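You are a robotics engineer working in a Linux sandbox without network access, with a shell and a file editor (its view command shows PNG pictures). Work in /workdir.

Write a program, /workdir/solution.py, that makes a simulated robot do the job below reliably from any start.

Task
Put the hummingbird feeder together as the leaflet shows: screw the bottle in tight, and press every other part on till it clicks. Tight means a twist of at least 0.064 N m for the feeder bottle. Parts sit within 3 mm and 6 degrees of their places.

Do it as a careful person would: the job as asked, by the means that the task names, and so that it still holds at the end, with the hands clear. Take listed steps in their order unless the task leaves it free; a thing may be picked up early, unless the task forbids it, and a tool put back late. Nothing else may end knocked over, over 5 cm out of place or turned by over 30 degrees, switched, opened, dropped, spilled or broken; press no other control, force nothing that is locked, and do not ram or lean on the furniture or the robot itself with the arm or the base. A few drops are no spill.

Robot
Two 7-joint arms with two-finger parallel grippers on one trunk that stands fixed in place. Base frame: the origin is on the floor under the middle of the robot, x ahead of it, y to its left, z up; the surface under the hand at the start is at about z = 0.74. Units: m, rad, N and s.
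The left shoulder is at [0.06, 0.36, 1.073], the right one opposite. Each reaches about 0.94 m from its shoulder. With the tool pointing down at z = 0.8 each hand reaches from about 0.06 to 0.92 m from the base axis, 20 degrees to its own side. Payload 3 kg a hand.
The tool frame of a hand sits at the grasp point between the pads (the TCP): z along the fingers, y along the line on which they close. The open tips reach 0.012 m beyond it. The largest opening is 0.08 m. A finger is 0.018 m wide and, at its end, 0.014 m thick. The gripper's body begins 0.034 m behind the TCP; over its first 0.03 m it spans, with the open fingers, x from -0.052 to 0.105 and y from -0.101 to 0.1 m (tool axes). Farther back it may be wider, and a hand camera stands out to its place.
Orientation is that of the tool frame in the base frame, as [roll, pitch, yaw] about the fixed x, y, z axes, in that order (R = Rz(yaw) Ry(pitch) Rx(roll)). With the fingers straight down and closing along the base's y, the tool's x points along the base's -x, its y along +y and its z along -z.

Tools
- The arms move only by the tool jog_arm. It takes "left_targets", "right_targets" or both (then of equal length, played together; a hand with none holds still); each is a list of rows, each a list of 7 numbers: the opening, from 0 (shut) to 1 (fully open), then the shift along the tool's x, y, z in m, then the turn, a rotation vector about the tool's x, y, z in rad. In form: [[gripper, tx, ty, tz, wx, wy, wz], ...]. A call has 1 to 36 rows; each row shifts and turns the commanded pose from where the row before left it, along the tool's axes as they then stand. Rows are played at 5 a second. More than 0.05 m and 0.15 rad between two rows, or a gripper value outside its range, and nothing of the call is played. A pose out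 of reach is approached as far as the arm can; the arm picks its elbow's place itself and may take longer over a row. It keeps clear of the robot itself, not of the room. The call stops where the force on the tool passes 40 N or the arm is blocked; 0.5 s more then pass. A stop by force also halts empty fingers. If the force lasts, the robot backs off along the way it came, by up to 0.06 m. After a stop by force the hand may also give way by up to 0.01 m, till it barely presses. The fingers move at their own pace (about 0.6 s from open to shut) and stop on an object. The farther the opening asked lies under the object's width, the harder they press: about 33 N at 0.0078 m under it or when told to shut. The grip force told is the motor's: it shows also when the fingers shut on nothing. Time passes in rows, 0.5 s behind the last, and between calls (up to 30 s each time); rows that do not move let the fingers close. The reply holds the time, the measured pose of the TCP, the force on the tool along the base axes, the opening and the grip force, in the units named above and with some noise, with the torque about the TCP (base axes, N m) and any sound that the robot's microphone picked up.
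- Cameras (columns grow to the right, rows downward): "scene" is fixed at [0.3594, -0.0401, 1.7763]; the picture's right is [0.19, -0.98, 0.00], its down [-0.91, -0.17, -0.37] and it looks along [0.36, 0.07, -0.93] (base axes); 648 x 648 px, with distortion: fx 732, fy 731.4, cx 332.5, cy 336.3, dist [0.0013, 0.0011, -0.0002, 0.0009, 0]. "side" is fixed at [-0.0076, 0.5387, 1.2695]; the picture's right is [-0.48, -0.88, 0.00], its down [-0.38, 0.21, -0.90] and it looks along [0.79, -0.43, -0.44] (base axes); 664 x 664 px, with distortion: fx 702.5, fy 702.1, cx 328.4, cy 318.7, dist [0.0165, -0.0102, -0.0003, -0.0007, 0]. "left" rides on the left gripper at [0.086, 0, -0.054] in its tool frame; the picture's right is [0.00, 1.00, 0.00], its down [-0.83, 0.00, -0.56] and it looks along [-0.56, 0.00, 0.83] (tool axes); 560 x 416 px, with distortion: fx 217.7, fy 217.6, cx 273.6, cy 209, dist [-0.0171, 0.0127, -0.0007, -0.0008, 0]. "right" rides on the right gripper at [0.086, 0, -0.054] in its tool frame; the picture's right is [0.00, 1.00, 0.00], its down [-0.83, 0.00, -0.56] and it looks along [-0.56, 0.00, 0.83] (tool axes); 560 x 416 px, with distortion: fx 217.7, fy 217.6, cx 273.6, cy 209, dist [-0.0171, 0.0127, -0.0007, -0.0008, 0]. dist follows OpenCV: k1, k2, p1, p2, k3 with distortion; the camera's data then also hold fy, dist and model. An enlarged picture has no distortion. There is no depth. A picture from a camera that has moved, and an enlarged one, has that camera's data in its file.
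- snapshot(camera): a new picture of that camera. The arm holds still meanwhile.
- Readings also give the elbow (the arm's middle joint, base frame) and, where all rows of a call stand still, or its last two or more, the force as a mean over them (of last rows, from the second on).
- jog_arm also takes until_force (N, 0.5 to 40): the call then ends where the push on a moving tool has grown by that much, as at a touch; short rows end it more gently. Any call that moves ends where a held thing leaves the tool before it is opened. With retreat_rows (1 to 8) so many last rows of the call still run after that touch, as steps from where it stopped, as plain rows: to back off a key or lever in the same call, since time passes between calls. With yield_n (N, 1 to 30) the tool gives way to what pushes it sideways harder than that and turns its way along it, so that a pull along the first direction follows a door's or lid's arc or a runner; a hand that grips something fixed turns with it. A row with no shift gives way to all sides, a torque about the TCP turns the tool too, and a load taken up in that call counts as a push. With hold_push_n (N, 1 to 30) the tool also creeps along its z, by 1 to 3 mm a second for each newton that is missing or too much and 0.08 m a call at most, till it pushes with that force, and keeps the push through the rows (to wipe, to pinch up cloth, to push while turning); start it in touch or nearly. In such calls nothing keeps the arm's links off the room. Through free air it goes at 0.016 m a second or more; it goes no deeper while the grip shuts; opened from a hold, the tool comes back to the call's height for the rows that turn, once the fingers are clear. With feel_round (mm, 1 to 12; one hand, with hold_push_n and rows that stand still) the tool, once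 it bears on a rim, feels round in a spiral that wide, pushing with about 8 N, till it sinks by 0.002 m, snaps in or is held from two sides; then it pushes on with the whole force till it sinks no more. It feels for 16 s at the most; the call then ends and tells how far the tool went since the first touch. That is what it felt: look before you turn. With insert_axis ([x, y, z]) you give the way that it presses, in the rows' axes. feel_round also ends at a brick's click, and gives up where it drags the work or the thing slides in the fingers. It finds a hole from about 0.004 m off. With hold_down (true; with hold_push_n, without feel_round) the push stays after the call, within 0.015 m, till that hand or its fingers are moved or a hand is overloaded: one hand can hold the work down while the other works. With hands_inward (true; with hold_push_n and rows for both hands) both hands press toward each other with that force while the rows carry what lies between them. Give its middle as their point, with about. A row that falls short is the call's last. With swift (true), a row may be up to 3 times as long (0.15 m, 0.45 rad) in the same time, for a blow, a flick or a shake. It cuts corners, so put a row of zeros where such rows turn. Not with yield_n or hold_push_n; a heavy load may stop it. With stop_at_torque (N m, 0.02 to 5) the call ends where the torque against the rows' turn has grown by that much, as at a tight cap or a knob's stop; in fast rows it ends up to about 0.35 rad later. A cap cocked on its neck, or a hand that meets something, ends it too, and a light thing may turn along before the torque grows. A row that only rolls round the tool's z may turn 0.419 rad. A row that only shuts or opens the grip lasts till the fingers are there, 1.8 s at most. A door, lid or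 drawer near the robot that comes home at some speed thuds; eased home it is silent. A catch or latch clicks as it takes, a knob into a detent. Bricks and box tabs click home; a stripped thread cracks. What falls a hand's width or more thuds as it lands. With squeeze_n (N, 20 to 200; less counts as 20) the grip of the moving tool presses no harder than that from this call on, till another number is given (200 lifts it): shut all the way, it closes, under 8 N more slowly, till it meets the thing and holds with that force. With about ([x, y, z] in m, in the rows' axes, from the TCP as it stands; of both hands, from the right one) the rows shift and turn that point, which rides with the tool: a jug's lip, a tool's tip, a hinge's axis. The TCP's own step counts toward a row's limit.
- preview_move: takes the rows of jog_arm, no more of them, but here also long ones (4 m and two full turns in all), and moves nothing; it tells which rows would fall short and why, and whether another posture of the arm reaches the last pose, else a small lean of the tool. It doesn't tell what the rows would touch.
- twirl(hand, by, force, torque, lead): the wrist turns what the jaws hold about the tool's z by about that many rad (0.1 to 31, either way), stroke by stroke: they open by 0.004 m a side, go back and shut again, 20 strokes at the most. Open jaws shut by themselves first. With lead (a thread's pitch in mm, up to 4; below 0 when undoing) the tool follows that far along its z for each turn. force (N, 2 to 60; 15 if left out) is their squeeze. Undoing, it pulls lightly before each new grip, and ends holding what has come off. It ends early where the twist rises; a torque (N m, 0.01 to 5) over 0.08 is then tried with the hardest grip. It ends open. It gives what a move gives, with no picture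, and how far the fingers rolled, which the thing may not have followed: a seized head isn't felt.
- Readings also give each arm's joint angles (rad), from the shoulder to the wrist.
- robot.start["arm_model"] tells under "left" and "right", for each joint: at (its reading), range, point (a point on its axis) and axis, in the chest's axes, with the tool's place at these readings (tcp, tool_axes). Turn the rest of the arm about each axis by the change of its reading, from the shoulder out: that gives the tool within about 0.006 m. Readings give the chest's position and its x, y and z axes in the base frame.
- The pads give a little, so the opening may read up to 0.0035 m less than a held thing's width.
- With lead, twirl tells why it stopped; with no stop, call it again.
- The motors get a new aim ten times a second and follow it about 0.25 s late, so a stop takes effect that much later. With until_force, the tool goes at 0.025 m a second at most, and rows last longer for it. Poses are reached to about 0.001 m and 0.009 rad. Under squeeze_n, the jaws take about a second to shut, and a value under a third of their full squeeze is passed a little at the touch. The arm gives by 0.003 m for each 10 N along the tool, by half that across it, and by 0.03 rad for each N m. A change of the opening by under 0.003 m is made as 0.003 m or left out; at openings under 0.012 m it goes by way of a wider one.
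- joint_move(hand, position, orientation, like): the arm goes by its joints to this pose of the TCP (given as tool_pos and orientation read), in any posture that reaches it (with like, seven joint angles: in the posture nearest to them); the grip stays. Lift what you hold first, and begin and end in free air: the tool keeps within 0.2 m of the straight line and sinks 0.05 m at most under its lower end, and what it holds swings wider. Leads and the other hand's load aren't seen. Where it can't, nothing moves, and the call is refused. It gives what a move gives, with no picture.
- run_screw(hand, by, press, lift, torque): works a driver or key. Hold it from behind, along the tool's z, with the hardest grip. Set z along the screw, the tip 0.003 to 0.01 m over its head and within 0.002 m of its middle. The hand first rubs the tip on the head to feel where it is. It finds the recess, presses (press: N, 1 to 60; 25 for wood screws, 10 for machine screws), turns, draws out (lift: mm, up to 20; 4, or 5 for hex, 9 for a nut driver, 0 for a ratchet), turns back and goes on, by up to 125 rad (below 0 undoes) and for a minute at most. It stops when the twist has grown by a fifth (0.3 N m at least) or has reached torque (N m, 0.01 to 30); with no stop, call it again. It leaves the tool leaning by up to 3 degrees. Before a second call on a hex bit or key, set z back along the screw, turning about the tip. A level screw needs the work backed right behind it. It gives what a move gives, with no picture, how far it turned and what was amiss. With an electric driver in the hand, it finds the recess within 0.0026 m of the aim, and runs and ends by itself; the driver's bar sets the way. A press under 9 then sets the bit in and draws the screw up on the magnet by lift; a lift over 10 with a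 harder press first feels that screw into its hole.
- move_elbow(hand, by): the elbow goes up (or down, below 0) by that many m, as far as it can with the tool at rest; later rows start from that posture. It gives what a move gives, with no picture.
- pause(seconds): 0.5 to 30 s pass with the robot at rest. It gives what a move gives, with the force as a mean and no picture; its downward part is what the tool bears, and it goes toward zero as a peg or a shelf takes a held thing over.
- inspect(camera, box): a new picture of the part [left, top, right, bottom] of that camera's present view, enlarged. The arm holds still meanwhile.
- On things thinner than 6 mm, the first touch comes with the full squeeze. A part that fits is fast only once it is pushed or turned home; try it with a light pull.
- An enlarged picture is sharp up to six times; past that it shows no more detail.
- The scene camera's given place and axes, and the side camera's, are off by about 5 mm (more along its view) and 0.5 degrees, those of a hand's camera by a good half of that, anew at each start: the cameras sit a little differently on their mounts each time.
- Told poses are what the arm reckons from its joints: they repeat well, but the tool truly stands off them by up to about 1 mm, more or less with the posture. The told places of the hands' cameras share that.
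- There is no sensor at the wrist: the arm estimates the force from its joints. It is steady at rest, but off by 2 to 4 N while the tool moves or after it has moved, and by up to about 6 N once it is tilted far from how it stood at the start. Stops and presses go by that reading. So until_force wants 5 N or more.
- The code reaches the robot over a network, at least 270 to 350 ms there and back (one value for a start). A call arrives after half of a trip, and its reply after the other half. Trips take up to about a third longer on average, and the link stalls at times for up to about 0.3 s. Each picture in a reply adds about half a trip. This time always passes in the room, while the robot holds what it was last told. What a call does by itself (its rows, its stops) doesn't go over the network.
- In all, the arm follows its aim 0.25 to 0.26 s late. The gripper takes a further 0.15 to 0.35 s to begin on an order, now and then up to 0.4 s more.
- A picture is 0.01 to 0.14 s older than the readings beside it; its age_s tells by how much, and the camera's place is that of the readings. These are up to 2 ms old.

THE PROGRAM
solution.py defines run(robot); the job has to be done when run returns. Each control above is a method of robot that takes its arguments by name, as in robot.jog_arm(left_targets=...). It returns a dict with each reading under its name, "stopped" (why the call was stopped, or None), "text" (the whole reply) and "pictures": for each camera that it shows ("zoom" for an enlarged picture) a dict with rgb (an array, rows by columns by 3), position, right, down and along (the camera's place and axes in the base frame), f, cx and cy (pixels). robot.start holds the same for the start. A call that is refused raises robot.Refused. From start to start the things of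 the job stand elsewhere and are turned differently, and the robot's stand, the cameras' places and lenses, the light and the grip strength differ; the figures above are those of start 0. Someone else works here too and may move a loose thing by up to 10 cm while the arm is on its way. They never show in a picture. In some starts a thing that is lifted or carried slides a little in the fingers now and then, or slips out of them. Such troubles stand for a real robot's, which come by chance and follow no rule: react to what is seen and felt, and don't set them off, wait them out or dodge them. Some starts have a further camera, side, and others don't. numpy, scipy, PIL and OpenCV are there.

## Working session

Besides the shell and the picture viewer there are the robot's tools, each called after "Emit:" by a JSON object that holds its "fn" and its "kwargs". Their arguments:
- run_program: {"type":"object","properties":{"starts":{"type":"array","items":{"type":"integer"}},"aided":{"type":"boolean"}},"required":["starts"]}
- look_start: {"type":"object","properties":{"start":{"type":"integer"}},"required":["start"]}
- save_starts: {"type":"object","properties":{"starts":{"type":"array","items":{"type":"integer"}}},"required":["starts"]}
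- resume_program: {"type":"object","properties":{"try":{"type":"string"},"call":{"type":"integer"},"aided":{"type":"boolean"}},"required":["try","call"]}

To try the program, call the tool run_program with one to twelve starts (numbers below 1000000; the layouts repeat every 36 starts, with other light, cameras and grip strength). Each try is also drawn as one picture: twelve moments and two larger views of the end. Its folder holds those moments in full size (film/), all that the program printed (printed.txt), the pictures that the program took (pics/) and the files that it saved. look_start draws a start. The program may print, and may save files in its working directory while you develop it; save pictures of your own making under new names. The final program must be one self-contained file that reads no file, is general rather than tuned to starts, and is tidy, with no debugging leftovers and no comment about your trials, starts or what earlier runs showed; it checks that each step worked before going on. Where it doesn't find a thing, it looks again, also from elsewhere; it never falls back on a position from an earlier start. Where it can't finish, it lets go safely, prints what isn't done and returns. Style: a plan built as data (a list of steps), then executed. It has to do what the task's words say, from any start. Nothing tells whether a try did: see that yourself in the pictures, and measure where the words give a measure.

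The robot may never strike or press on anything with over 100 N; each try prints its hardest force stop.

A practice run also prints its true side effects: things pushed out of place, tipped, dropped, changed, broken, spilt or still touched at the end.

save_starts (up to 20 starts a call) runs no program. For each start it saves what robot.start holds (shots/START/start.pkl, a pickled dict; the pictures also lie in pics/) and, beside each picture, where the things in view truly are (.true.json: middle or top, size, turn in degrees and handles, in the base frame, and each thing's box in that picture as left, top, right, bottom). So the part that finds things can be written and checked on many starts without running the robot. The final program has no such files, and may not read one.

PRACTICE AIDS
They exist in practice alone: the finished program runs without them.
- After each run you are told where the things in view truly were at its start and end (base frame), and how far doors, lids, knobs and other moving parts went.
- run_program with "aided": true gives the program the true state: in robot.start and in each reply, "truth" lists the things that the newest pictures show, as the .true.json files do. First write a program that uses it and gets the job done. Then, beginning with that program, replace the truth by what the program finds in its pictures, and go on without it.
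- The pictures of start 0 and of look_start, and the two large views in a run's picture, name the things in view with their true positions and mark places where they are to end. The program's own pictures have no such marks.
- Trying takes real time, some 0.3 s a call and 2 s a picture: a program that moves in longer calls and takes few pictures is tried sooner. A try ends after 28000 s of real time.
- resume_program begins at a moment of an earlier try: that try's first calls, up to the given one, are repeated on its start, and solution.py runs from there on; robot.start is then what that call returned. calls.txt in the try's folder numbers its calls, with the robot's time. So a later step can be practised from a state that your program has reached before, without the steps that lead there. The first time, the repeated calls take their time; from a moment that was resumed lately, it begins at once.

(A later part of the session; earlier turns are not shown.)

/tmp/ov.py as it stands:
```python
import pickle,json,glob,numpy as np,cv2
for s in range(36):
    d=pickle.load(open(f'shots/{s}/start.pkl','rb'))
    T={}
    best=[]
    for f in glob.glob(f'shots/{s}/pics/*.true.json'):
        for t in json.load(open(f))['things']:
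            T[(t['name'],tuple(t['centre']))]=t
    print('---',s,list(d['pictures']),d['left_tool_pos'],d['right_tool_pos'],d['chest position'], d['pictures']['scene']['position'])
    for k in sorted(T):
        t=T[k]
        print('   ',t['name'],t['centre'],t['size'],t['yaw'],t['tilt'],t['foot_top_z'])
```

```bash
cd /workdir; cat src/e_hands.py
```

```text
# ---------------------------------------------------------------- handling parts

EASY_REACH = 0.72       # from a shoulder, for work on the dish
PLUMB_REACH = 0.77      # from a shoulder, with the fingers straight down


def opening_for(thing):
    return thing.shape().waist + (0.016 if thing.kind is BOTTLE else 0.01)


def angle_between(a, b):
    return np.arccos(np.clip((np.einsum('...ij,...ij', a[..., :3, :3], b[..., :3, :3]) - 1) / 2, -1, 1))


class Hands:
    """Looking, reaching, picking up and putting down, with either arm."""

    def __init__(self, robot):
        self.arms = [Arm(robot, 'left'), Arm(robot, 'right')]
        self.bench = Bench()

    # getting about

    def route(self, arm, goal):
        """Up, across over whatever is near the way, and down."""
        body = np.vstack((finger_points(arm.gap), PALM, *(arm.load.pieces() if arm.load else ())))
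        hang = max(tool[2, 3] - apply(tool, body)[:, 2].min() for tool in (arm.tool, goal))
        way = np.linspace(arm.tool[:2, 3], goal[:2, 3], 20)
        tops = [piece[:, 2].max() for thing in self.bench.things for piece in thing.pieces()
                if length(way - thing.xy).min() < thing.kind.radius + 0.2]
        cruise = max([TABLE + 0.02, *tops]) + hang + 0.012
        return [at_height(tool, max(cruise, tool[2, 3])) for tool in (arm.tool, goal)] + [goal]

    def cross(self, arm, goal):
        """Follows the route to a pose. The upper arm twists as the hand goes about; an empty one is untwisted first."""
        if abs(arm.twist) > 0.3 and not arm.load:
            arm.move(shifted(self.route(arm, goal)[0], 0.03 * UP))
            arm.swing_to(arm.tool)
        arm.move(*self.route(arm, goal))

    def park(self, arm):
        if length(arm.tool[:3, 3] - arm.rest[:3, 3]) > 0.02:
            self.cross(arm, arm.rest)

    def give_way(self, arm):
        self.park(self.arms[self.arms[0] is arm])

    def travel(self, arm, goal):
        self.give_way(arm)
        self.cross(arm, goal)

    @staticmethod
    def swinging_pose(arm, xy):
        """The pose, high up and drawn in, from which the hand swings to point level, and back to it."""
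        return hand_pose(polar(0.58, arm.bearing(xy), 1.05) + (*arm.shoulder[:2], 0), arm.bearing(xy) - 2.5 * arm.side)

    def point_down(self, arm):
        if points_level(arm.tool):
            goal = self.swinging_pose(arm, arm.tool[:2, 3])
            arm.move(at_height(arm.tool, goal[2, 3]), placed(arm.tool, goal[:3, 3]))
            arm.swing_to(goal)

    def easiest(self, arm, tools, costs, tries=6):
        """The cheapest of these tool poses that the arm can get to, with its index; None if there is none."""
        self.give_way(arm)
        costs = costs + arm.strain(tools) + 0.12 * angle_between(tools, arm.tool)
        for index in np.argsort(costs)[:tries]:
            if np.isfinite(costs[index]) and arm.reaches(*self.route(arm, tools[index])):
                return index
        return None

    def near(self, xy, reach):
        """The arms that have this place within that distance, the nearer first."""
        arms = sorted(self.arms, key=lambda arm: length(arm.shoulder[:2] - xy))
        return [arm for arm in arms if length(arm.shoulder[:2] - xy) <= reach]

    # looking

    def survey(self):
        """Looks over the table from above, with both hands, and maps it."""
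        sights = []
        for arm in self.arms:
            for x, y, yaw in ((0.54, 0.06, -0.1), (0.54, 0.34, 0.0), (0.44, 0.34, 1.1))[::arm.side]:
                yaw *= arm.side
                self.travel(arm, hand_pose((x, y * arm.side, 1.05), yaw, (-0.2 * np.cos(yaw), 0)))
                sights.append(Sight(arm.look()))
        self.bench.things = []
        self.bench.chart(sights)
        self.search(KINDS)

    def search(self, kinds, around=None):
        """Looks from other places and sides till all loose things of these kinds are found."""
        spots = GRID[::64, ::64][self.bench.margin[::64, ::64] > 0.02]
        spots = np.vstack((spots, *(t.xy + polar(0.06, k * QUARTER)[:2] for t in self.bench.all(BOTTLE) for k in range(4))))
        here = self.bench.centre() if around is None else around
        for index, xy in enumerate([here, *sorted(spots, key=lambda spot: length(spot - here))[:20]]):
            if not self.bench.missing(kinds):
                return
            self.view_from_above(self.near(xy, np.inf)[0], xy, (0, 1.2, -1.2)[index % 3])

    def view_from_above(self, arm, xy, turn=0.0):
        turns = np.array([0, 1.2, -1.2])
        tools = np.array([hand_pose(self.drawn_in(arm, xy, 1.0), arm.bearing(xy) + option) for option in turns])
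        choice = self.easiest(arm, tools, self.bench.risk(arm, tools, WIDEST) + np.abs(turns - turn))
        if choice is not None:
            self.travel(arm, tools[choice])
            self.bench.note(Sight(arm.look()))

    def find(self, kind):
        """The loose things of a kind, looked for again if need be."""
        if not self.bench.all(kind):
            self.search([kind])
        if not self.bench.all(kind):
            raise Setback(f'no {kind.name} is in sight', Thing(kind, upright(self.bench.centre())))
        return self.bench.all(kind)[:self.bench.due(kind)]

    @staticmethod
    def drawn_in(arm, xy, z, reach=EASY_REACH):
        return polar(np.clip(length(xy - arm.shoulder[:2]), 0.35, reach), arm.bearing(xy), z) + (*arm.shoulder[:2], 0)

    def identify(self, arm, thing, view):
        """Measures a thing in a near view. If it is not there, or not upright, it counts as lost."""
        frame, support = measure(view, thing)
        if support < (0.6 if thing.kind in (DISH, BOTTLE) else 0.75):
            thing.doubt = 0.01
            self.bench.note(Sight(view))
            frame, support = measure(view, thing)
        if support < 0.5:
            self.bench.drop(thing)
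            raise Setback(f'the {thing.kind.name} is not as it was', thing)
        self.bench.update(thing, frame, 0.0)
        thing.doubt = 0.001
        if thing not in self.bench.things:
            self.bench.things.append(thing)

    def views_round(self, arm, xy, stances):
        """Views of a place from several sides: for each a turn of the hand and its height, higher if need be."""
        views = []
        for turn, z in stances:
            tools = np.array([hand_pose(self.drawn_in(arm, xy, z + rise, reach), arm.bearing(xy) + turn * arm.side)
                              for rise in (0, 0.06, 0.12) for reach in (0.75, 0.7)])
            choice = self.easiest(arm, tools, self.bench.risk(arm, tools, WIDEST) + np.arange(len(tools)))
            if choice is not None:
                arm.opening = WIDEST
                self.travel(arm, tools[choice])
                views.append(arm.look())
        if len(views) < 3:
            raise Setback(f'the {arm.name} hand cannot look from enough sides')
        return views

    def calibrate(self, arm):
        """Finds how a hand's camera sits on its mount, from views of a large part all round."""
        if arm.calibrated:
            return
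        target = min(self.find(DISH)[:1] + self.bench.all(COVER)[:1], key=lambda t: length(t.xy - arm.shoulder[:2]))
        views = self.views_round(arm, target.xy, ((1.3, 0.87), (0, 0.91), (-1.3, 0.87), (-2.6, 0.9), (0, 0.86)))
        self.bench.note(Sight(views[-1]))
        frame, support, mount = fit(views, target, search=0.012, calibrate=True)
        if support < 0.7:
            raise Setback(f'the {arm.name} camera could not be checked against the {target.kind.name}')
        arm.eye.mount, arm.calibrated = mount, True
        self.bench.update(target, frame, 0.001)

    def inspect(self, arm, thing):
        """Goes over a thing to measure it."""
        z = thing.middle[2] + thing.kind.height / 2 + 0.07
        tools = np.array([hand_pose(self.drawn_in(arm, thing.xy, z, PLUMB_REACH), arm.bearing(thing.xy) + turn)
                          for turn in (0, 0.8, -0.8)])
        choice = self.easiest(arm, tools, self.bench.risk(arm, tools, WIDEST))
        if choice is None:
            raise Setback(f'no view of the {thing.kind.name}')
        self.travel(arm, tools[choice])
        self.identify(arm, thing, arm.look())

    # picking up

    def grip_costs(self, arm, thing, tools, lean, without=()):
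        tilt = np.pi - np.arccos(np.clip(tools[:, 2, 2], -1, 1))
        costs = self.bench.risk(arm, tools, opening_for(thing), thing, without) + arm.strain(tools)
        costs += 5 * length(tools[:, :2, 3] - thing.xy)
        return np.where(tilt <= lean + 0.01, costs + 2.5 * tilt, np.inf)

    def can_grip(self, thing, arms, lean=np.inf, without=(), tools=None):
        """The arm that grips a thing best, leaning no more than that; None if none can."""
        tools = grips(thing) if tools is None else tools
        costs = [self.grip_costs(arm, thing, tools, lean, without).min() for arm in arms]
        return arms[np.argmin(costs)] if np.isfinite(costs).any() else None

    def pick(self, arm, thing, lean=np.inf, options=grips):
        """Looks at a thing from just over it, grips it and lifts it."""
        def choose():
            tools = options(thing)
            choice = self.easiest(arm, tools, self.grip_costs(arm, thing, tools, lean) - np.minimum(arm.strain(tools), 9))
            if choice is None:
                raise Setback(f'no way to grip the {thing.kind.name}')
            return tools[choice]

        self.calibrate(arm)
        arm.opening = WIDEST
        standoff = 0.06 if thing.kind.height < 0.1 and thing.kind.radius < 0.03 else 0.09
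        for _ in range(3):
            lookout = shifted(choose(), standoff * UP)
            self.travel(arm, lookout)
            view = arm.look()
            self.identify(arm, thing, view)
            self.bench.note(Sight(view), thing)
            grip = choose()
            if length(grip[:2, 3] - lookout[:2, 3]) < 0.03:
                break
        self.lift(arm, thing, grip)

    def lift(self, arm, thing, grip):
        arm.opening = opening_for(thing)
        top = max(piece[:, 2].max() for piece in thing.pieces())
        above = at_height(grip, max(top + 0.018, grip[2, 3] + 0.01))
        nearby = angle_between(grip, arm.tool) < 0.1 and length(grip[:2, 3] - arm.tool[:2, 3]) < 0.03
        arm.move(*[above] if nearby else self.route(arm, above))
        arm.jog(arm.rows([grip], 0.005), rest=2, until_force=10)
        if arm.tool[2, 3] > grip[2, 3] + 0.004:
            raise Setback(f'the fingers met something on the way to the {thing.kind.name}')
        arm.close_on(thing.shape())
        arm.load = thing.moved(np.linalg.inv(arm.tool))
        arm.load.pose[1, 3] -= arm.load.middle[1]
        self.bench.drop(thing)
        arm.move(shifted(arm.tool, 0.035 * UP), step=0.015)

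    def check_load(self, arm, view):
        """Measures how the load sits in the fingers, as it may have slid."""
        def from_guess(shift, play):
            guess = arm.load.moved(view.tool @ pose(shift))
            return fit([view], guess, play, view.tool[:3, :3], 0.004, held=True)

        frame, support = from_guess((0, 0, 0), (0.001, 0.0005, 0.001, 0.005, 0.015, 0.1))
        slid = best_of(from_guess((x, 0, z), (0.002, 0.0005, 0.003, 0.005, 0.08, 0.15))
                       for x, z in ((0, 0), (0, 0.004), (0, 0.008), (-0.004, 0), (0.004, 0)))
        if slid[1] > support + 0.08:
            frame, support = slid
        if support < 0.4:
            raise Setback(f'the {arm.load.kind.name} has shifted in the fingers')
        arm.load.pose = np.linalg.inv(view.tool) @ (turn_to_pegs(view, frame) if arm.load.kind is COVER else frame)

    # putting down

    def holds(self, arm, frames):
        """The tool poses that bring the load into these poses, and the risk of each."""
        tools = frames @ np.linalg.inv(arm.load.pose)
        return tools, self.bench.risk(arm, tools, opening_for(arm.load))

    def free_poses(self, kind, resting, merit):
        """A part's resting pose, turned and moved to clear table, with the costs; merit rates for what is to come."""
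        spots = GRID[::8, ::8][self.bench.margin[::8, ::8] > kind.radius + 0.02]
        turned = [pose(turn=yaw * UP) @ resting for yaw in np.arange(12) * np.pi / 6]
        frames = np.tile(turned, (len(spots), 1, 1))
        frames[:, :2, 3] += np.repeat(spots, len(turned), 0)
        corners = np.vstack(kind.outline)
        footprint = cells(carried(frames, np.vstack([corners[::len(corners) // 30] * (k, k, 1) for k in (0, 0.5, 1)])))
        room = np.minimum(self.bench.room(), self.bench.margin + 0.01)[footprint].min(1)
        costs = np.where(room > 0.02, 20 * np.maximum(0.07 - room, 0), np.inf) + merit(frames)
        return frames, costs

    def put_down(self, arm, frames, costs):
        """Sets the load down in the best of these poses."""
        kind = arm.load.kind
        costs = costs + 3 * length(frames[:, :2, 3] - arm.tool[:2, 3])
        best = np.argsort(costs + arm.strain(frames @ np.linalg.inv(arm.load.pose)))[:300]
        tools, risk = self.holds(arm, frames[best])
        choice = self.easiest(arm, tools, costs[best] + risk, 12)
        if choice is None:
            raise Setback(f'no place to put the {kind.name}')
        self.travel(arm, shifted(tools[choice], 0.025 * UP))
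        if arm.touch(tools[choice], beyond=0.012) > 0.012:
            raise Setback(f'the {kind.name} did not come down on the table')
        self.bench.things.append(replace(arm.load, pose=frames[best][choice], doubt=0.004))
        self.let_go(arm)

    def let_go(self, arm, rise=0.05):
        arm.load = None
        if arm.opening == 0:
            arm.set_fingers(arm.gap + 0.012)
        arm.move(shifted(arm.tool, rise * UP), step=0.015)

    def handy(self, frames):
        """Rates poses by how easily an arm that works on the dish takes a part from there."""
        arms = self.near(self.bench.site, EASY_REACH + 0.03) or self.arms
        reach = np.min([np.abs(length(frames[:, :2, 3] - arm.shoulder[:2]) - 0.58) for arm in arms], 0)
        return 30 * np.maximum(reach - 0.12, 0) + 8 * np.maximum(0.2 - length(frames[:, :2, 3] - self.bench.site), 0)

    def upendable(self, frames):
        """Rates poses of the lying bottle by how easily it is stood on the peg from there."""
        arm = self.near(self.find(PEG)[0].xy, np.inf)[0]
        sample_pose = lying((0, 0), 0)
        strain = arm.strain(frames @ np.linalg.inv(sample_pose) @ upending_grips(sample_pose)[1])
        return 3 * np.minimum(strain, 3)

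    def make_grippable(self, thing):
        """Returns an arm that can grip the thing, after moving a neighbour if that is in the way."""
        arm = self.can_grip(thing, self.arms)
        neighbours = sorted((t for t in self.bench.things if t is not thing and t.kind not in (DISH, PEG)),
                            key=lambda t: length(t.xy - thing.xy))[:3]
        for neighbour in neighbours if arm is None else ():
            if self.can_grip(thing, self.arms, without=[neighbour]) and self.can_grip(neighbour, self.arms):
                self.shift(neighbour)
                return self.can_grip(thing, self.arms)
        return arm

    def shift(self, thing):
        """Moves a loose part to a clear and handy place."""
        arm = self.make_grippable(thing)
        if arm is None:
            nearest = self.near(thing.xy, np.inf)[0]
            self.calibrate(nearest)
            self.inspect(nearest, thing)
            arm = self.make_grippable(thing)
        if arm is None:
            raise Setback(f'the {thing.kind.name} is out of reach')
        self.pick(arm, thing)
        self.put_aside(arm)

    def put_aside(self, arm):
        """Sets the load on clear table, as near upright as the hand can tilt, or the bottle back on the peg."""
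        load = arm.load
        if load.kind is not BOTTLE:
            tool = hand_pose((0, 0, 0), 0, (np.clip(setting_tilt(load.pose[:3, 2]), TILTS.min(), TILTS.max()), 0))
            fingers = finger_points(opening_for(load)) - 0.0015 * tool[2, :3]
            lowest = apply(tool, np.vstack((fingers, *load.pieces())))[:, 2].min()
            resting = shifted(tool @ load.pose, (TABLE - lowest) * UP)
            return self.put_down(arm, *self.free_poses(load.kind, resting, self.handy))
        if slant(load.pose) < 2.6:
            return self.put_down(arm, *self.free_poses(BOTTLE, lying((0, 0), 0), self.upendable))
        frames = self.poses_on_peg()
        choice = self.easiest(arm, *self.holds(arm, frames))
        if choice is None:
            raise Setback('the bottle cannot be brought over the draining peg')
        self.put_on_peg(arm, frames[choice])

    def poses_on_peg(self):
        peg = self.find(PEG)[0]
        return np.array([upright(peg.xy, yaw, TABLE + ON_PEG) for yaw in np.radians(np.arange(0, 360, 10))])

    def put_on_peg(self, arm, frame):
        """Stands the bottle that the hand holds on the draining peg, neck down."""
        self.travel(arm, shifted(frame @ np.linalg.inv(arm.load.pose), 0.05 * UP))
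        self.check_load(arm, arm.look())
        goal = frame @ np.linalg.inv(arm.load.pose)
        for offset in (0, 0.004, -0.004, 0.008, -0.008):
            aim = shifted(goal, polar(offset, hand_yaw(goal)))
            arm.move(at_height(arm.tool, aim[2, 3] + 0.042), shifted(aim, 0.042 * UP), step=0.01)
            arm.move(shifted(aim, 0.036 * UP), step=0.01)
            if arm.touch(aim, beyond=0.008) < 0.008:
                self.bench.things.append(Thing(BOTTLE, frame, 0.003, 9))
                arm.load = None
                arm.set_fingers(WIDEST)
                return arm.move(arm.tool @ pose((0, 0, -0.06)), step=0.015)
        raise Setback('the bottle did not slide over the draining peg')
```

```bash
cd /workdir; cat src/f_job.py
```

```text
# ---------------------------------------------------------------- the job

@dataclass(frozen=True)
class Seat:
    """Where a part belongs in the dish's frame, and how far over that it begins to enter: at the top of its peg."""
    kind: Kind
    place: tuple
    entry: float

    def poses(self, dish):
        """The part's poses that look alike."""
        turns = np.arange(12) * np.pi / 6 if self.kind is BOTTLE else np.arange(self.kind.fold) * self.kind.period
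        return np.array([dish.pose @ pose(self.place, (0, 0, turn)) for turn in turns])


COVER_SEAT = Seat(COVER, (0, 0, 0.017), 0.025)
FLOWER_SEATS = [Seat(FLOWER, tuple(polar(SEAT_RADIUS, k * QUARTER, 0.027)), 0.0095) for k in range(4)]
GUARD_SEATS = [Seat(GUARD, tuple(polar(SEAT_RADIUS, k * QUARTER, 0.0385)), 0.0072) for k in range(4)]
BOTTLE_SEAT = Seat(BOTTLE, (0, 0, 0.026), 0.016)
CAP_SEAT = Seat(CAP, (0, 0, 0.1675), 0.012)
WOUND = 2.15            # how far the wrist is turned either way for screwing
STROKE = 0.85           # how far the bottle is turned between two looks at the dish


class Job(Hands):
    """The steps of the leaflet."""
    last_seat = fitter = None       # the seat that was last filled, and by which arm
    lost = None                     # a thing that has to be found again, where it was last

    # step 1: the dish goes where the arms can work on it

    def choose_site(self, keep_off):
        bench, dish = self.bench, self.find(DISH)[0]
        peg = self.find(PEG)[0]
        spots = np.vstack((dish.xy, GRID[::4, ::4][bench.margin[::4, ::4] > 0.095]))
        reach = np.array([length(spots - arm.shoulder[:2]) for arm in self.arms])
        main = reach[self.arms.index(self.near(peg.xy, np.inf)[0])]
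        away = length(spots - dish.xy)
        costs = 4 * away + 0.5 * (away > 0) + 10 * np.maximum(main - 0.68, 0)
        costs += 20 * np.maximum(0.12 - bench.margin[cells(spots)], 0)
        costs[(main > EASY_REACH) | (main < 0.42) | (length(spots - peg.xy) < 0.165) & (away > 0)] = np.inf
        if keep_off:
            costs[self.gap_to_dish(keep_off, spots) < 0.03] = np.inf
        for thing in bench.things:
            if thing.kind not in (DISH, PEG):
                costs += (1 + (thing.kind is BOTTLE)) * (self.gap_to_dish(thing, spots) < 0.012) * (away > 0)
                within = [length(thing.xy - arm.shoulder[:2]) < PLUMB_REACH for arm in self.arms]
                costs += 1.0 * any(within) * ~np.any(reach[within] <= EASY_REACH, 0)
        return spots[np.argmin(costs)]

    @staticmethod
    def gap_to_dish(thing, spots):
        corners = np.vstack(thing.pieces())[::4, :2]
        return length(spots[..., None, :] - corners).min(-1) - DISH.radius

    def place_dish(self, keep_off=None):
        self.calibrate(self.near(self.find(PEG)[0].xy, np.inf)[0])
        self.bench.site = site = self.choose_site(keep_off)
        if length(site - self.find(DISH)[0].xy) < 0.005:
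            return
        arm = self.can_grip(self.find(DISH)[0], self.near(site, EASY_REACH)) or self.near(site, np.inf)[0]
        for _ in range(8):
            self.view_from_above(arm, site)
            in_the_way = [thing for thing in self.bench.things
                          if thing.kind not in (DISH, PEG) and self.gap_to_dish(thing, site) < 0.012]
            if not in_the_way:
                dish = self.find(DISH)[0]
                self.pick(arm, dish)
                frames = np.array([upright(site, dish.yaw + k * np.pi / 6) for k in range(12)])
                return self.put_down(arm, frames, np.zeros(len(frames)))
            self.shift(in_the_way[0])
        raise Setback('the place for the dish could not be cleared')

    # steps 2 to 4 and 6: parts that are pressed on

    def workers(self):
        """The arms that can work on the dish, which is fetched back if it has been moved out of their reach."""
        reach = 0.015 + (EASY_REACH if self.bench.due(GUARD) else PLUMB_REACH)
        if not self.near(self.find(DISH)[0].xy, reach):
            self.place_dish()
        return self.near(self.find(DISH)[0].xy, reach)

    def ready(self, kind):
        """A loose part of this kind and an arm that can take it, fingers straight down, to the dish."""
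        for _ in range(3):
            things = self.find(kind)
            for thing in things:
                arm = self.can_grip(thing, self.workers(), lean=0)
                if arm:
                    return arm, thing
            self.shift(things[0])
        raise Setback(f'the {kind.name} could not be brought within reach')

    def bring_over(self, arm, seat, costs=0):
        """Carries the load to just over its seat, by a fresh look at both, and returns the tool's pose when seated."""
        dish = self.find(DISH)[0]
        for _ in range(3):
            tools, risk = self.holds(arm, seat.poses(dish))
            choice = self.easiest(arm, tools, risk + (costs(tools) if costs else 0))
            if choice is None:
                raise Setback(f'the seat of the {seat.kind.name} is out of reach')
            self.travel(arm, shifted(tools[choice], (seat.entry + 0.03) * UP))
            view = arm.look()
            self.check_load(arm, view)
            self.identify(arm, dish, view)
            goal = seat.poses(dish)[choice]
            if seat.kind in (FLOWER, GUARD):
                goal = goal @ pose(find_hole(view, goal, seat.entry * UP))
            goal = goal @ np.linalg.inv(arm.load.pose)
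            if length(goal[:2, 3] - arm.tool[:2, 3]) < 0.015:
                break
        if slant(goal) < np.pi - 0.35:
            raise Setback(f'the {seat.kind.name} has tipped in the fingers')
        arm.move(shifted(goal, (seat.entry + 0.012) * UP), step=0.01, until_force=10)
        arm.move(shifted(goal, (seat.entry + 0.003) * UP), step=0.005, until_force=10)
        return goal

    def set_on(self, seat):
        """Takes a part to its seat and presses it on with the fingers that hold it."""
        arm, thing = self.ready(seat.kind)
        self.pick(arm, thing, lean=0)
        goal = self.bring_over(arm, seat)
        arm.clicked = False
        if arm.touch(goal, beyond=0.006) == np.inf and not arm.clicked:
            raise Setback(f'the {seat.kind.name} did not meet its seat')

        def perched():
            return not arm.clicked and arm.tool[2, 3] - goal[2, 3] > 0.6 * seat.entry

        for options in ({}, {'feel_round': 4}):
            if perched():
                arm.jog(rest=6, hold_push_n=10, **options)
        if perched():
            raise Setback(f'the {seat.kind.name} did not go onto its seat')
        arm.press()
        self.bench.fitted.append(arm.load.moved(np.linalg.inv(self.find(DISH)[0].pose) @ goal))
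        self.last_seat, self.fitter = seat, arm
        self.let_go(arm, 0.06)

    def over_seat(self, arm, seat, turn=0.0):
        """Looks at the dish from above a part on it. Returns the view and the pose with the fingertips on that part."""
        dish = self.find(DISH)[0]
        top = self.bench.fitted[-1].pose[:3, 3] + (seat.kind.height + 0.012) * UP
        yaw = arm.bearing(dish.xy) + turn * arm.side
        self.travel(arm, hand_pose(apply(dish.pose, top) + 0.045 * UP, yaw))
        view = arm.look()
        self.identify(arm, dish, view)
        return view, hand_pose(apply(dish.pose, top), yaw)

    def press_from_top(self, arm, seat):
        goal = self.over_seat(arm, seat)[1]
        arm.set_fingers(0.026 if seat.kind is COVER else 0)
        arm.move(shifted(goal, 0.015 * UP), step=0.01, until_force=10)
        if arm.touch(goal) < 0.008:
            arm.press(last_step=0.003)
        arm.move(shifted(arm.tool, 0.045 * UP), step=0.01)
        arm.set_fingers(WIDEST)

    def sits(self, arm, seat):
        """Whether a part is seen on its seat, from where the hand is or else from other sides."""
        for turn in (None, 0.0, -1.3):
            view = arm.look() if turn is None else self.over_seat(arm, seat, turn)[0]
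            dish = self.find(DISH)[0]
            frame, support = measure(view, dish)
            expected = self.bench.fitted[-1].moved(frame)
            if support > 0.5 and fit([view], expected, (0.0005, 0.0005, 0.003, 0.01, 0.01, 0.2))[1] > 0.4:
                self.bench.update(dish, frame, 0.001)
                return True
        return False

    def press_on(self, seat):
        if self.last_seat is not seat:
            self.set_on(seat)
        sits = self.sits(self.fitter, seat)
        if sits and not self.fitter.clicked:
            self.press_from_top(self.fitter, seat)
        if not (sits and self.fitter.clicked):
            self.last_seat = None
            part = self.bench.fitted.pop().moved(self.find(DISH)[0].pose)
            raise Setback(f'the {seat.kind.name} did not click onto its seat', part)

    # step 5: the bottle

    def ready_cap(self):
        cap = self.find(CAP)[0]
        if self.handy(cap.pose[None])[0] > 1.5 or not self.can_grip(cap, self.workers(), lean=0):
            self.shift(cap)

    def stand_bottle(self):
        """Stands the lying bottle on the draining peg, so that it can be gripped from above."""
        if not self.find(BOTTLE)[0].lies:
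            return
        peg = self.find(PEG)[0]
        arm = self.near(peg.xy, np.inf)[0]
        for _ in range(2):
            bottle = self.find(BOTTLE)[0]
            if self.can_grip(bottle, [arm], tools=upending_grips(bottle.pose)):
                break
            self.shift(bottle)
        self.inspect(arm, peg)
        self.pick(arm, self.find(BOTTLE)[0], options=lambda bottle: upending_grips(bottle.pose))
        frames = self.poses_on_peg()
        tools, risk = self.holds(arm, frames)
        aslant = np.abs(wrap(hand_yaw(tools) - arm.bearing(peg.xy)) + 0.8 * arm.side)
        costs = np.where(aslant < 0.45, risk + aslant + arm.strain(tools), np.inf)
        if costs.min() == np.inf:
            raise Setback('the bottle cannot be brought over the draining peg')
        start = self.swinging_pose(arm, peg.xy)
        self.travel(arm, start)
        arm.swing_to(placed(tools[np.argmin(costs)], start[:3, 3]))
        self.put_on_peg(arm, frames[np.argmin(costs)])
        self.point_down(arm)

    def turn_bottle(self, arm, angle, push):
        """Turns the gripped bottle clockwise, pressing down, and returns how far the dish turned with it."""
        dish = self.find(DISH)[0]
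        axis, before, count = upright(dish.xy), dish.yaw, int(angle / 0.11) + 1
        step = np.linalg.inv(arm.tool) @ axis @ pose(turn=(0, 0, -angle / count)) @ np.linalg.inv(axis) @ arm.tool
        arm.play([as_row(step)] * count, rest=0, hold_push_n=push)
        self.identify(arm, dish, arm.look())
        return wrap(before - dish.yaw - STROKE / 2, QUARTER) + STROKE / 2

    def start_bottle(self):
        """Takes the bottle from above, sets its neck in the dish and turns till the thread holds it."""
        self.stand_bottle()
        bottle = self.find(BOTTLE)[0]
        arm = self.near(bottle.xy, np.inf)[0]
        self.pick(arm, bottle, lean=0.25)
        goal = self.bring_over(arm, BOTTLE_SEAT, lambda tools: np.abs(arm.spin(tools) - WOUND))
        over = arm.touch(goal)
        if 0.012 < over < np.inf:
            arm.jog(rest=6, hold_push_n=8, feel_round=5)
        if over == np.inf or arm.tool[2, 3] - goal[2, 3] > 0.012:
            raise Setback('the neck of the bottle did not go into the dish')
        arm.load = None
        self.bench.fitted.append(Thing(BOTTLE, pose(BOTTLE_SEAT.place)))
        self.turn_bottle(arm, arm.spin(arm.tool) + WOUND, 6)
        self.let_go(arm, 0.04)

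    def grip_bottle(self, arm):
        """Takes a new grip on the bottle in the dish, with the wrist wound back."""
        dish = self.find(DISH)[0]
        height = TABLE + BOTTLE_SEAT.place[2] + BOTTLE.ledge + 0.017
        yaw = arm.bearing(dish.xy) + WOUND - arm.side * np.pi / 4
        self.calibrate(arm)
        arm.opening = WIDEST
        self.travel(arm, hand_pose((*dish.xy, height + 0.05), yaw))
        self.identify(arm, dish, arm.look())
        arm.move(hand_pose((*dish.xy, height + 0.04), yaw))
        arm.move(hand_pose((*dish.xy, height), yaw), step=0.008, until_force=10)
        arm.close_on(BOTTLE)

    def tighten_bottle(self):
        """Screws the bottle down till it drags the dish round, which it presses on the table.

        That takes a twist of some 0.02 N m for each newton of the push, well over what counts as tight.
        """
        arm = self.workers()[0]
        for _ in range(7):
            self.grip_bottle(arm)
            while arm.spin(arm.tool) - STROKE > -WOUND - 0.2:
                if self.turn_bottle(arm, STROKE, 11) > 0.3:
                    return self.let_go(arm, 0.07)
            self.let_go(arm, 0.04)
        raise Setback('the bottle did not get tight')

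    def clear_hands(self):
        """Parks both hands. A load for which no place was found is lowered where it is."""
        for arm in self.arms:
            if arm.load:
                arm.touch(at_height(arm.tool, TABLE + 0.012), beyond=0)
                self.let_go(arm, 0.1)
            self.park(arm)

    # after a setback

    def look_for_stray(self, arm, kind, xy, z, reach):
        """Looks round a place for a part that is not accounted for: the views, their evidence and where it points."""
        views = self.views_round(arm, xy, [(turn, z) for turn in (1.3, 0, -1.3, -2.6)])
        for view in views[::2]:
            self.bench.note(Sight(view), but=kind)
        for dish in self.bench.all(DISH):
            frame, support = fit(views, dish)
            if support > 0.3:
                self.bench.update(dish, frame, 0.001)
        maps = [evidence(view, kind, self.bench.things) for view in views]
        return views, maps, spot_stray(views, maps, (length(GRID - xy) < reach) & (self.bench.margin > 0))

    def track_down(self, lost):
        """Finds a lost part, however it lies. Returns it, the arm that saw it and whether it rests as it should."""
        kind, places = lost.kind, list(GRID[::64, ::64][self.bench.margin[::64, ::64] > 0.02])
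        xy = lost.xy
        while True:
            spot = self.look_for_stray(self.near(xy, np.inf)[0], kind, xy, 1.0, 0.3)[2]
            if spot is not None:
                arm = self.near(spot[:2], np.inf)[0]
                self.calibrate(arm)
                views, maps, spot = self.look_for_stray(arm, kind, spot[:2], spot[2] + kind.height / 2 + 0.07, 0.08)
            if spot is not None:
                thing = Thing(kind, pose_stray(views, maps, kind, spot), 0.003, 3)
                frame, support = fit(views, thing.at(measure(views[1], thing.at(thing.settled()))[0]))
                return (thing.at(frame), arm, True) if support > 0.7 else (thing, arm, False)
            places = [place for place in places if length(place - xy) > 0.2 and self.near(place, 0.9)]
            if not places:
                raise Setback(f'the {kind.name} is nowhere to be seen')
            xy = min(places, key=lambda place: length(place - lost.xy))

    def retrieve(self):
        """Finds the lost part and sets it right on the table, turn by turn if it has tipped over."""
        for _ in range(6):
            if self.lost.kind is DISH or not self.bench.missing([self.lost.kind]):
                return self.search([self.lost.kind], self.lost.xy)
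            self.lost, arm, rests = self.track_down(self.lost)
            if rests:
                return self.bench.things.append(self.lost)
            tools, costs = (grips(self.lost), 0) if self.lost.kind is BOTTLE else stray_grips(self.lost)
            costs = costs + self.bench.risk(arm, tools, opening_for(self.lost))
            choice = self.easiest(arm, tools, self.grip_costs(arm, self.lost, tools, np.inf)
                                  if self.lost.kind is BOTTLE else costs)
            if choice is None:
                self.place_dish(keep_off=self.lost)
            else:
                self.lift(arm, self.lost, tools[choice])
                self.put_aside(arm)
                self.lost = self.bench.things.pop()

    def recover(self, setback):
        """Gets the hands empty and out of touch, and fetches back what has got lost."""
        self.lost = setback.lost or self.lost
        for arm in self.arms:
            if arm.load:
                arm.move(shifted(arm.tool, 0.035 * UP), step=0.01)
            elif arm.tool[2, 3] < 0.98:
                self.let_go(arm)
            self.point_down(arm)
            if arm.load:
                self.put_aside(arm)
        if self.lost:
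            self.retrieve()
            self.lost = None


def make_plan():
    """The steps in the leaflet's order: what each is for, the method that does it, and its arguments."""
    return [
        ('find the parts', Job.survey),
        ('set the dish where both hands can work', Job.place_dish),
        ('press the cover on', Job.press_on, COVER_SEAT),
        *((f'press flower {n} on', Job.press_on, seat) for n, seat in enumerate(FLOWER_SEATS, 1)),
        *((f'press bee guard {n} on', Job.press_on, seat) for n, seat in enumerate(GUARD_SEATS, 1)),
        ('lay the hanger cap ready', Job.ready_cap),
        ('stand the bottle on the draining peg', Job.stand_bottle),
        ('set the bottle into the dish', Job.start_bottle),
        ('screw the bottle tight', Job.tighten_bottle),
        ('press the hanger cap on', Job.press_on, CAP_SEAT),
        ('take the hands away', Job.clear_hands),
    ]


def attempt(job, purpose, action, *arguments, tries=6):
    """Carries out a step, freeing the hands after each setback. Returns whether it worked."""
    for _ in range(tries):
        try:
            action(job, *arguments)
            print(f'done: {purpose}')
            return True
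        except Setback as setback:
            for _ in range(4):
                print(f'setback ({purpose}): {setback}')
                try:
                    job.recover(setback)
                    break
                except Setback as further:
                    setback = further
    return False


def run(robot):
    job, plan = Job(robot), make_plan()
    for index, step in enumerate(plan):
        if not attempt(job, *step):
            attempt(job, 'let go of everything', Job.clear_hands, tries=2)
            print('not done: ' + '; '.join(purpose for purpose, *_ in plan[index:]))
            return
    print('the feeder is together')
```

```bash
cd /workdir; cat dev/t_stray.py dev/inject.py dev/e13.py dev/trace.py dev/ov.py; ls runs | tail -30
```

```text
import sys,time; sys.path.insert(0,'/workdir/dev')
from ov import *
np.set_printoptions(precision=1,suppress=True,linewidth=200)
def cases(run):
    V=views(run); ns=list(V)
    for i,n in enumerate(ns):
        s=V[n].get('stray')
        if s:
            known=[Thing(KIND[k],p,fitted=[Thing(KIND[a],b) for a,b in f]) for k,p,f in s['known']]
            yield n,s,[V[m] for m in ns[i+1-s['count']:i+1]],KIND[s['kind']],known
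def true_of(vs,kind,xy):
    c=[t for v in vs for t in v['truth'] if NAME.get(t['name']) is kind]
    return min(c,key=lambda t:length(np.array(t['centre'][:2])-xy)) if c else None
def show(ws,maps,thing,spot,S=2,R=110):
    a=[];b=[]
    for w,m in zip(ws,maps):
        im=cv2.resize(w.raw[...,::-1],None,fx=S,fy=S,interpolation=cv2.INTER_CUBIC); im=np.ascontiguousarray(im)
        if thing:
            for p in thing.pieces(): cv2.polylines(im,[cv2.convexHull(np.rint((w.project(p)+.5)*S-.5).astype(np.int32))],True,(255,0,255),1)
        e=cv2.cvtColor(cv2.resize(((m+1)*127).astype(np.uint8),None,fx=S,fy=S,interpolation=cv2.INTER_NEAREST),cv2.COLOR_GRAY2BGR)
        c=tuple(float(x) for x in w.project(spot)*S)
        a.append(cv2.getRectSubPix(im,(2*R*S,2*R*S),c)); b.append(cv2.getRectSubPix(e,(2*R*S,2*R*S),c))
    while len(a)<4: a.append(a[0]*0); b.append(b[0]*0)
    return np.hstack(a),np.hstack(b)
if __name__=='__main__':
    rows=[]
    for arg in sys.argv[1:]:
        run,_,sel=arg.partition(':'); sel=[int(x) for x in sel.split(',') if x]
        for n,s,vs,kind,known in cases(run):
            if (sel and n not in sel) or (not sel and s['reach']>0.1): continue
            ws=[mk(v) for v in vs]; maps=[evidence(w,kind,known) for w in ws]
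            spot=spot_stray(ws,maps,(length(GRID-s['xy'])<s['reach'])&s['margin'],kind,known)
            if spot is None: print(run,n,kind.name,'none'); continue
            t0=time.time(); f,q=pose_stray(ws,maps,kind,spot,known); th=Thing(kind,f); t=true_of(vs,kind,th.xy)
            sup=fit(ws,th.at(measure(ws[1],th.at(th.settled()))[0]))[1]
            print(run,n,kind.name,f'{time.time()-t0:.0f}s q {q:.2f} rest {sup:.2f} tilt {np.degrees(slant(f)):.0f}',*(('true',t['tilt'],(th.middle-t['centre'])*1e3) if t else ()))
            big=kind.radius>0.025
            rows.append([cv2.resize(x,(1280,320)) for x in show(ws,maps,th,th.middle,2 if big else 4,150 if big else 40)])
    if rows: cv2.imwrite('/tmp/ov.png',np.vstack([x for r in rows[:6] for x in (r if len(rows)<3 else r[:1])]))


# ---- injected drops (development only)
import random as _rnd
def _inject(plan):
    """plan: kind name -> list of modes, used up one per carry"""
    f=Job.bring_over
    def g(self,arm,seat,*a):
        todo=plan.get(seat.kind.name) or []
        mode=todo.pop(0) if todo else None
        if not mode: return f(self,arm,seat,*a)
        rng=np.random.default_rng(int(abs(self.find(DISH)[0].xy[1])*1e6)+_S['n'])
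        if mode=='tip':
            t=hand_pose(at_height(arm.tool,arm.tool[2,3]+0.05)[:3,3],hand_yaw(arm.tool),polar(-1.0,hand_yaw(arm.tool))[:2])
            if not arm.reaches(t): t=at_height(arm.tool,0.9)
            arm.move(t)
        else:
            dish=self.find(DISH)[0]; tools,risk=self.holds(arm,seat.poses(dish)); c=self.easiest(arm,tools,risk+(a[0](tools) if a else 0))
            off=polar({'seat':0.001,'near':rng.uniform(0.006,0.025),'far':rng.uniform(0.03,0.08)}[mode],rng.uniform(0,6.28))
            self.travel(arm,shifted(tools[c],off+(seat.entry+0.03)*UP))
        _log('  INJECT',mode,seat.kind.name); l=arm.load; arm.load=None; arm.set_fingers(arm.gap+0.02); arm.jog(rest=3)
        raise Setback(f'injected drop of the {seat.kind.name} ({mode})',l.moved(arm.tool))
    Job.bring_over=g
_inject({'cover':['far','near'],'flower':['near','tip','seat',0,'far'],'bee guard':['near','tip','seat',0,'far']})
_mp=make_plan
def make_plan():
    p=_mp(); return p[:5]+p[7:9]+p[-1:]


# ---- development tracing (not part of the final program)
import time as _time, traceback as _tb, pickle as _pk
np.set_printoptions(precision=4, suppress=True, linewidth=200)
_NAME={'dish':'nectar dish','cover':'feeder cover','flower':'feeder flower','bee guard':'bee guard','hanger cap':'hanger cap','draining peg':'draining peg','bottle':'feeder bottle'}
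_S={'t':0,'n':0,'truth':None,'views':[]}
_LOG=[]; _ARM=[]
def _log(*a): _LOG.append(' '.join([f"[{_S['t']:.0f}s #{_S['n']}]",*map(str,a)]))
_print=print
def print(*a):
    _log(*a)
    if not str(a[0]).startswith(('done','confirm')): _print(str(a[0])[:110])
class _Robot:
    def __init__(s,r): s._r=r; s.start=r.start; s.Refused=r.Refused
    def __getattr__(s,k):
        f=getattr(s._r,k)
        def g(**kw):
            _S['n']+=1; r=f(**kw); _S['t']=r.get('time',_S['t']); _S['r']=r
            if r.get('truth') and r.get('pictures'): _S['truth']=r['truth']
            if 'right_elbow' in r and r['right_elbow'][1]<_S.get('ey',0): _S['ey']=r['right_elbow'][1]; _S['eyn']=_S['n']
            if k in ('jog_arm','joint_move'):
                h=kw.get('hand') or ('left' if 'left_targets' in kw else 'right'); _ARM.append(f"{_S['n']} {k[:4]} {h[0]} {np.round(r[h+'_tool_pos'],3)} e {np.round(r[h+'_elbow'],2)} q {np.round(r[h+'_joint angles'],2)}")
            extra=[l for l in r['text'].split('\n') if not l.startswith(('stops so far','left_','right_','chest','time','left joints','right joints','stopped'))]
            if k=='preview_move':
                if 'every row is in reach' not in r['text']: _log('   preview',r['text'][:130].replace('\n',' '))
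            elif k=='joint_move' and (extra or r['stopped']): _log('   joint_move',r['stopped'],extra)
            elif k=='jog_arm':
                h='left' if 'left_targets' in kw else 'right'; o={a:b for a,b in kw.items() if 'targets' not in a}
                if r['stopped'] or extra or 'hold_push_n' in o: _log('   jog',h,o,r[h+'_tool_pos'],'f',r[h+'_ft_force'],'tz',r[h+'_wrist_torque'][2],'gap',r[h+'_finger_gap'],(r['stopped'] or '').split('): ')[-1][:45],[e[-110:] for e in extra] or '')
            return r
        return g
def _true(kind,xy):
    c=[t for t in _S['truth'] or [] if t['name']==_NAME[kind.name]]
    if not c: return ''
    t=min(c,key=lambda t:length(np.array(t['centre'][:2])-xy)); return f"err={((xy-t['centre'][:2])*1e3).round(1)} z={t['foot_top_z']} tilt={t.get('tilt')}"
def _wrap(cls,name,before=None,after=None):
    f=getattr(cls,name)
    def g(self,*a,**k):
        if before: before(self,*a,**k)
        r=f(self,*a,**k)
        if after: after(self,r,*a,**k)
        return r
    setattr(cls,name,g)
_fit0=fit
def fit(*a,**k):
    r=_fit0(*a,**k); _S['sup']=round(float(r[1]),2)
    if k.get('held'): _log('   heldfit',_S['sup'])
    return r
def _look(self,v):
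    r=_S['r']; pic=dict(r['pictures'][self.name]); pic['rgb']=cv2.imencode('.png',pic['rgb'])[1] if KEEP else None
    _S['views'].append(dict(n=_S['n'],hand=self.name,pic=pic,tool=self.tool,gap=self.gap,mount=self.eye.mount.copy(),table=self.eye.table,truth=r.get('truth'),load=(self.load.kind.name,self.load.pose.copy()) if self.load else None))
KEEP=True
_wrap(Arm,'look',after=_look)
_wrap(Hands,'identify',after=lambda s,r,arm,t,v:_log('  saw',t.kind.name,t.xy,f'yaw {np.degrees(t.yaw):.1f}',_S['sup'],_true(t.kind,t.xy)))
_wrap(Hands,'pick',before=lambda s,arm,t,*a,**k:_log(' pick',arm.name,t.kind.name,t.xy))
_wrap(Hands,'lift',after=lambda s,r,arm,t,*a,**k:_log('  holds',arm.gap,'at',arm.load.pose[:3,3]*1e3,f'lean {np.degrees(np.pi-slant(arm.tool)):.0f} spin {arm.spin(arm.tool):.2f}'))
def _cl0(s,arm,v): _S['lp']=arm.load.pose.copy()
def _cl1(s,r,arm,v):
    d=arm.load.pose@np.linalg.inv(_S['lp']); _log('  in hand: shift',((arm.load.pose-_S['lp'])[:3,3]*1e3).round(1),'turn',np.degrees(Rotation.from_matrix(d[:3,:3]).as_rotvec()).round(1),_true(arm.load.kind,arm.load.moved(arm.tool).xy))
_wrap(Hands,'check_load',_cl0,_cl1)
_wrap(Hands,'put_down',after=lambda s,r,arm,*a:_log(' put',s.bench.things[-1].kind.name,s.bench.things[-1].xy))
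_wrap(Arm,'touch',before=lambda s,goal,**k:_log('  touch from',((s.tool-goal)[:3,3]*1e3).round(1)),after=lambda s,r,goal,**k:_log('  touched at',((s.tool-goal)[:3,3]*1e3).round(1)))
def _slip(s):
    _log('  RECOVER',[(t['name'][-6:],t['centre'],t['tilt']) for t in _S['truth'] or [] if t.get('tilt',0)>3 and 'bottle' not in t['name']])
_wrap(Job,'recover',after=lambda s,r,*a:_slip(s))
def _ls(s,r,arm,kind,xy,z,reach):
    _log('  stray?',kind.name,xy,f'{z:.2f}','->',r[2]); _S['views'][-1]['stray']=dict(kind=kind.name,count=len(r[0]),xy=xy,reach=reach,margin=(s.bench.margin>0),known=[(t.kind.name,t.pose.copy(),[(p.kind.name,p.pose.copy()) for p in t.fitted]) for t in s.bench.things])
_wrap(Job,'look_for_stray',after=_ls)
_wrap(Job,'track_down',after=lambda s,r,l:_log('  tracked',r[0].kind.name,f'z {r[0].middle[2]:.3f} tilt {np.degrees(slant(r[0].pose)):.0f}','rests',r[2],_S['sup'],_true(r[0].kind,r[0].xy)))
def _sv(s,r):
    for t in s.bench.things: _log('  ',t.kind.name,t.xy.round(3),t.sightings)
    b=s.bench; im=np.dstack([np.clip(b.margin*2000,0,255),np.clip((b.backdrop-TABLE)*800,0,255),(relief(b.things)>0)*255]).astype(np.uint8)[::-1,::-1]; cv2.imwrite('map.png',im)
_wrap(Hands,'survey',after=_sv)
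_wrap(Hands,'search',before=lambda s,k,*a:_log(' search',[x.name for x in s.bench.missing(k)]))
_wrap(Job,'choose_site',after=lambda s,r,*a:_log(' site',r,'dish',s.bench.all(DISH)[0].xy))
_wrap(Job,'turn_bottle',after=lambda s,r,arm,a,p:_log(f'  turned {a:.2f} dish followed {r:.2f} z {arm.tool[2,3]:.4f}'))
_run0=run
def run(robot):
    t0=_time.time()
    try: _run0(_Robot(robot))
    except Exception: _log(_tb.format_exc()); _print(_tb.format_exc()[-400:])
    _log('end; real',round(_time.time()-t0),'elbow',_S.get('ey'),_S.get('eyn')); open('arm.txt','w').write('\n'.join(_ARM)); open('log.txt','w').write('\n'.join(_LOG)+'\n'); _pk.dump(_S['views'],open('views.pkl','wb'))
"""python3 dev/ov.py run n1 n2 ... : overlay of the model (at truth poses) on stored views"""
import sys,pickle; sys.path.insert(0,'/workdir/dev')
from lib import load
globals().update({k:v for k,v in load('f').__dict__.items() if not k.startswith('__')})
NAME={'nectar dish':DISH,'feeder cover':COVER,'feeder flower':FLOWER,'bee guard':GUARD,'hanger cap':CAP,'draining peg':PEG,'feeder bottle':BOTTLE}
def views(run):
    import glob
    V=pickle.load(open(glob.glob(f'/workdir/runs/{run}*/views.pkl')[0],'rb')); return {v['n']:v for v in V}
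KIND={k.name:k for k in KINDS}
def mk(v):
    pic=dict(v['pic']); pic['rgb']=cv2.imdecode(pic['rgb'],1)
    load_=Thing(KIND[v['load'][0]],v['load'][1]) if v['load'] else None
    w=View(pic,Eye(v['mount'],v['table']),v['tool'],v['gap'],load_); w.raw=pic['rgb']; w.load=load_; return w
def draw(w,things,S=3,crop=None):
    im=cv2.resize(w.raw,None,fx=S,fy=S,interpolation=cv2.INTER_CUBIC)
    for t,c in things:
        try: p,px,n=outline_samples(w,t.kind,t.pose,True)
        except Exception as e: continue
        for q in px: cv2.circle(im,tuple(np.rint((q+.5)*S-.5).astype(int)),1,c,-1)
    if crop is not None: im=im[crop[1]*S:crop[3]*S,crop[0]*S:crop[2]*S]
    return im[...,::-1]
def truths(v):
    out=[]
    for t in v['truth'] or []:
        if t['name'] in NAME and t['tilt']<10: out.append(Thing(NAME[t['name']],upright(t['centre'],np.radians(t['yaw']),t['foot_top_z'][0])))
    return out
if __name__=='__main__':
    V=views(sys.argv[1]); ims=[]
    for n in sys.argv[2:]:
        v=V[int(n)]; w=mk(v); th=[(t,(0,0,255)) for t in truths(v)]
        if w.load: th.append((w.load.moved(w.tool),(255,0,255)))
        ims.append(draw(w,th,3,(130,20,430,300)))
    while len(ims)%2: ims.append(ims[0]*0)
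    cv2.imwrite('/tmp/ov.png',np.vstack([np.hstack(ims[i:i+2]) for i in range(0,len(ims),2)]))
021_start12
021_start2
021_start3
021_start7
021_start9
022_start12
022_start14
022_start2
022_start9
023_start1
023_start10
023_start13
023_start14
023_start15
023_start16
023_start17
023_start9
024_start17
025_start17
025_start18
025_start19
025_start20
025_start21
025_start22
025_start23
025_start24
025_start25
025_start26
026_start2
026_start23
```

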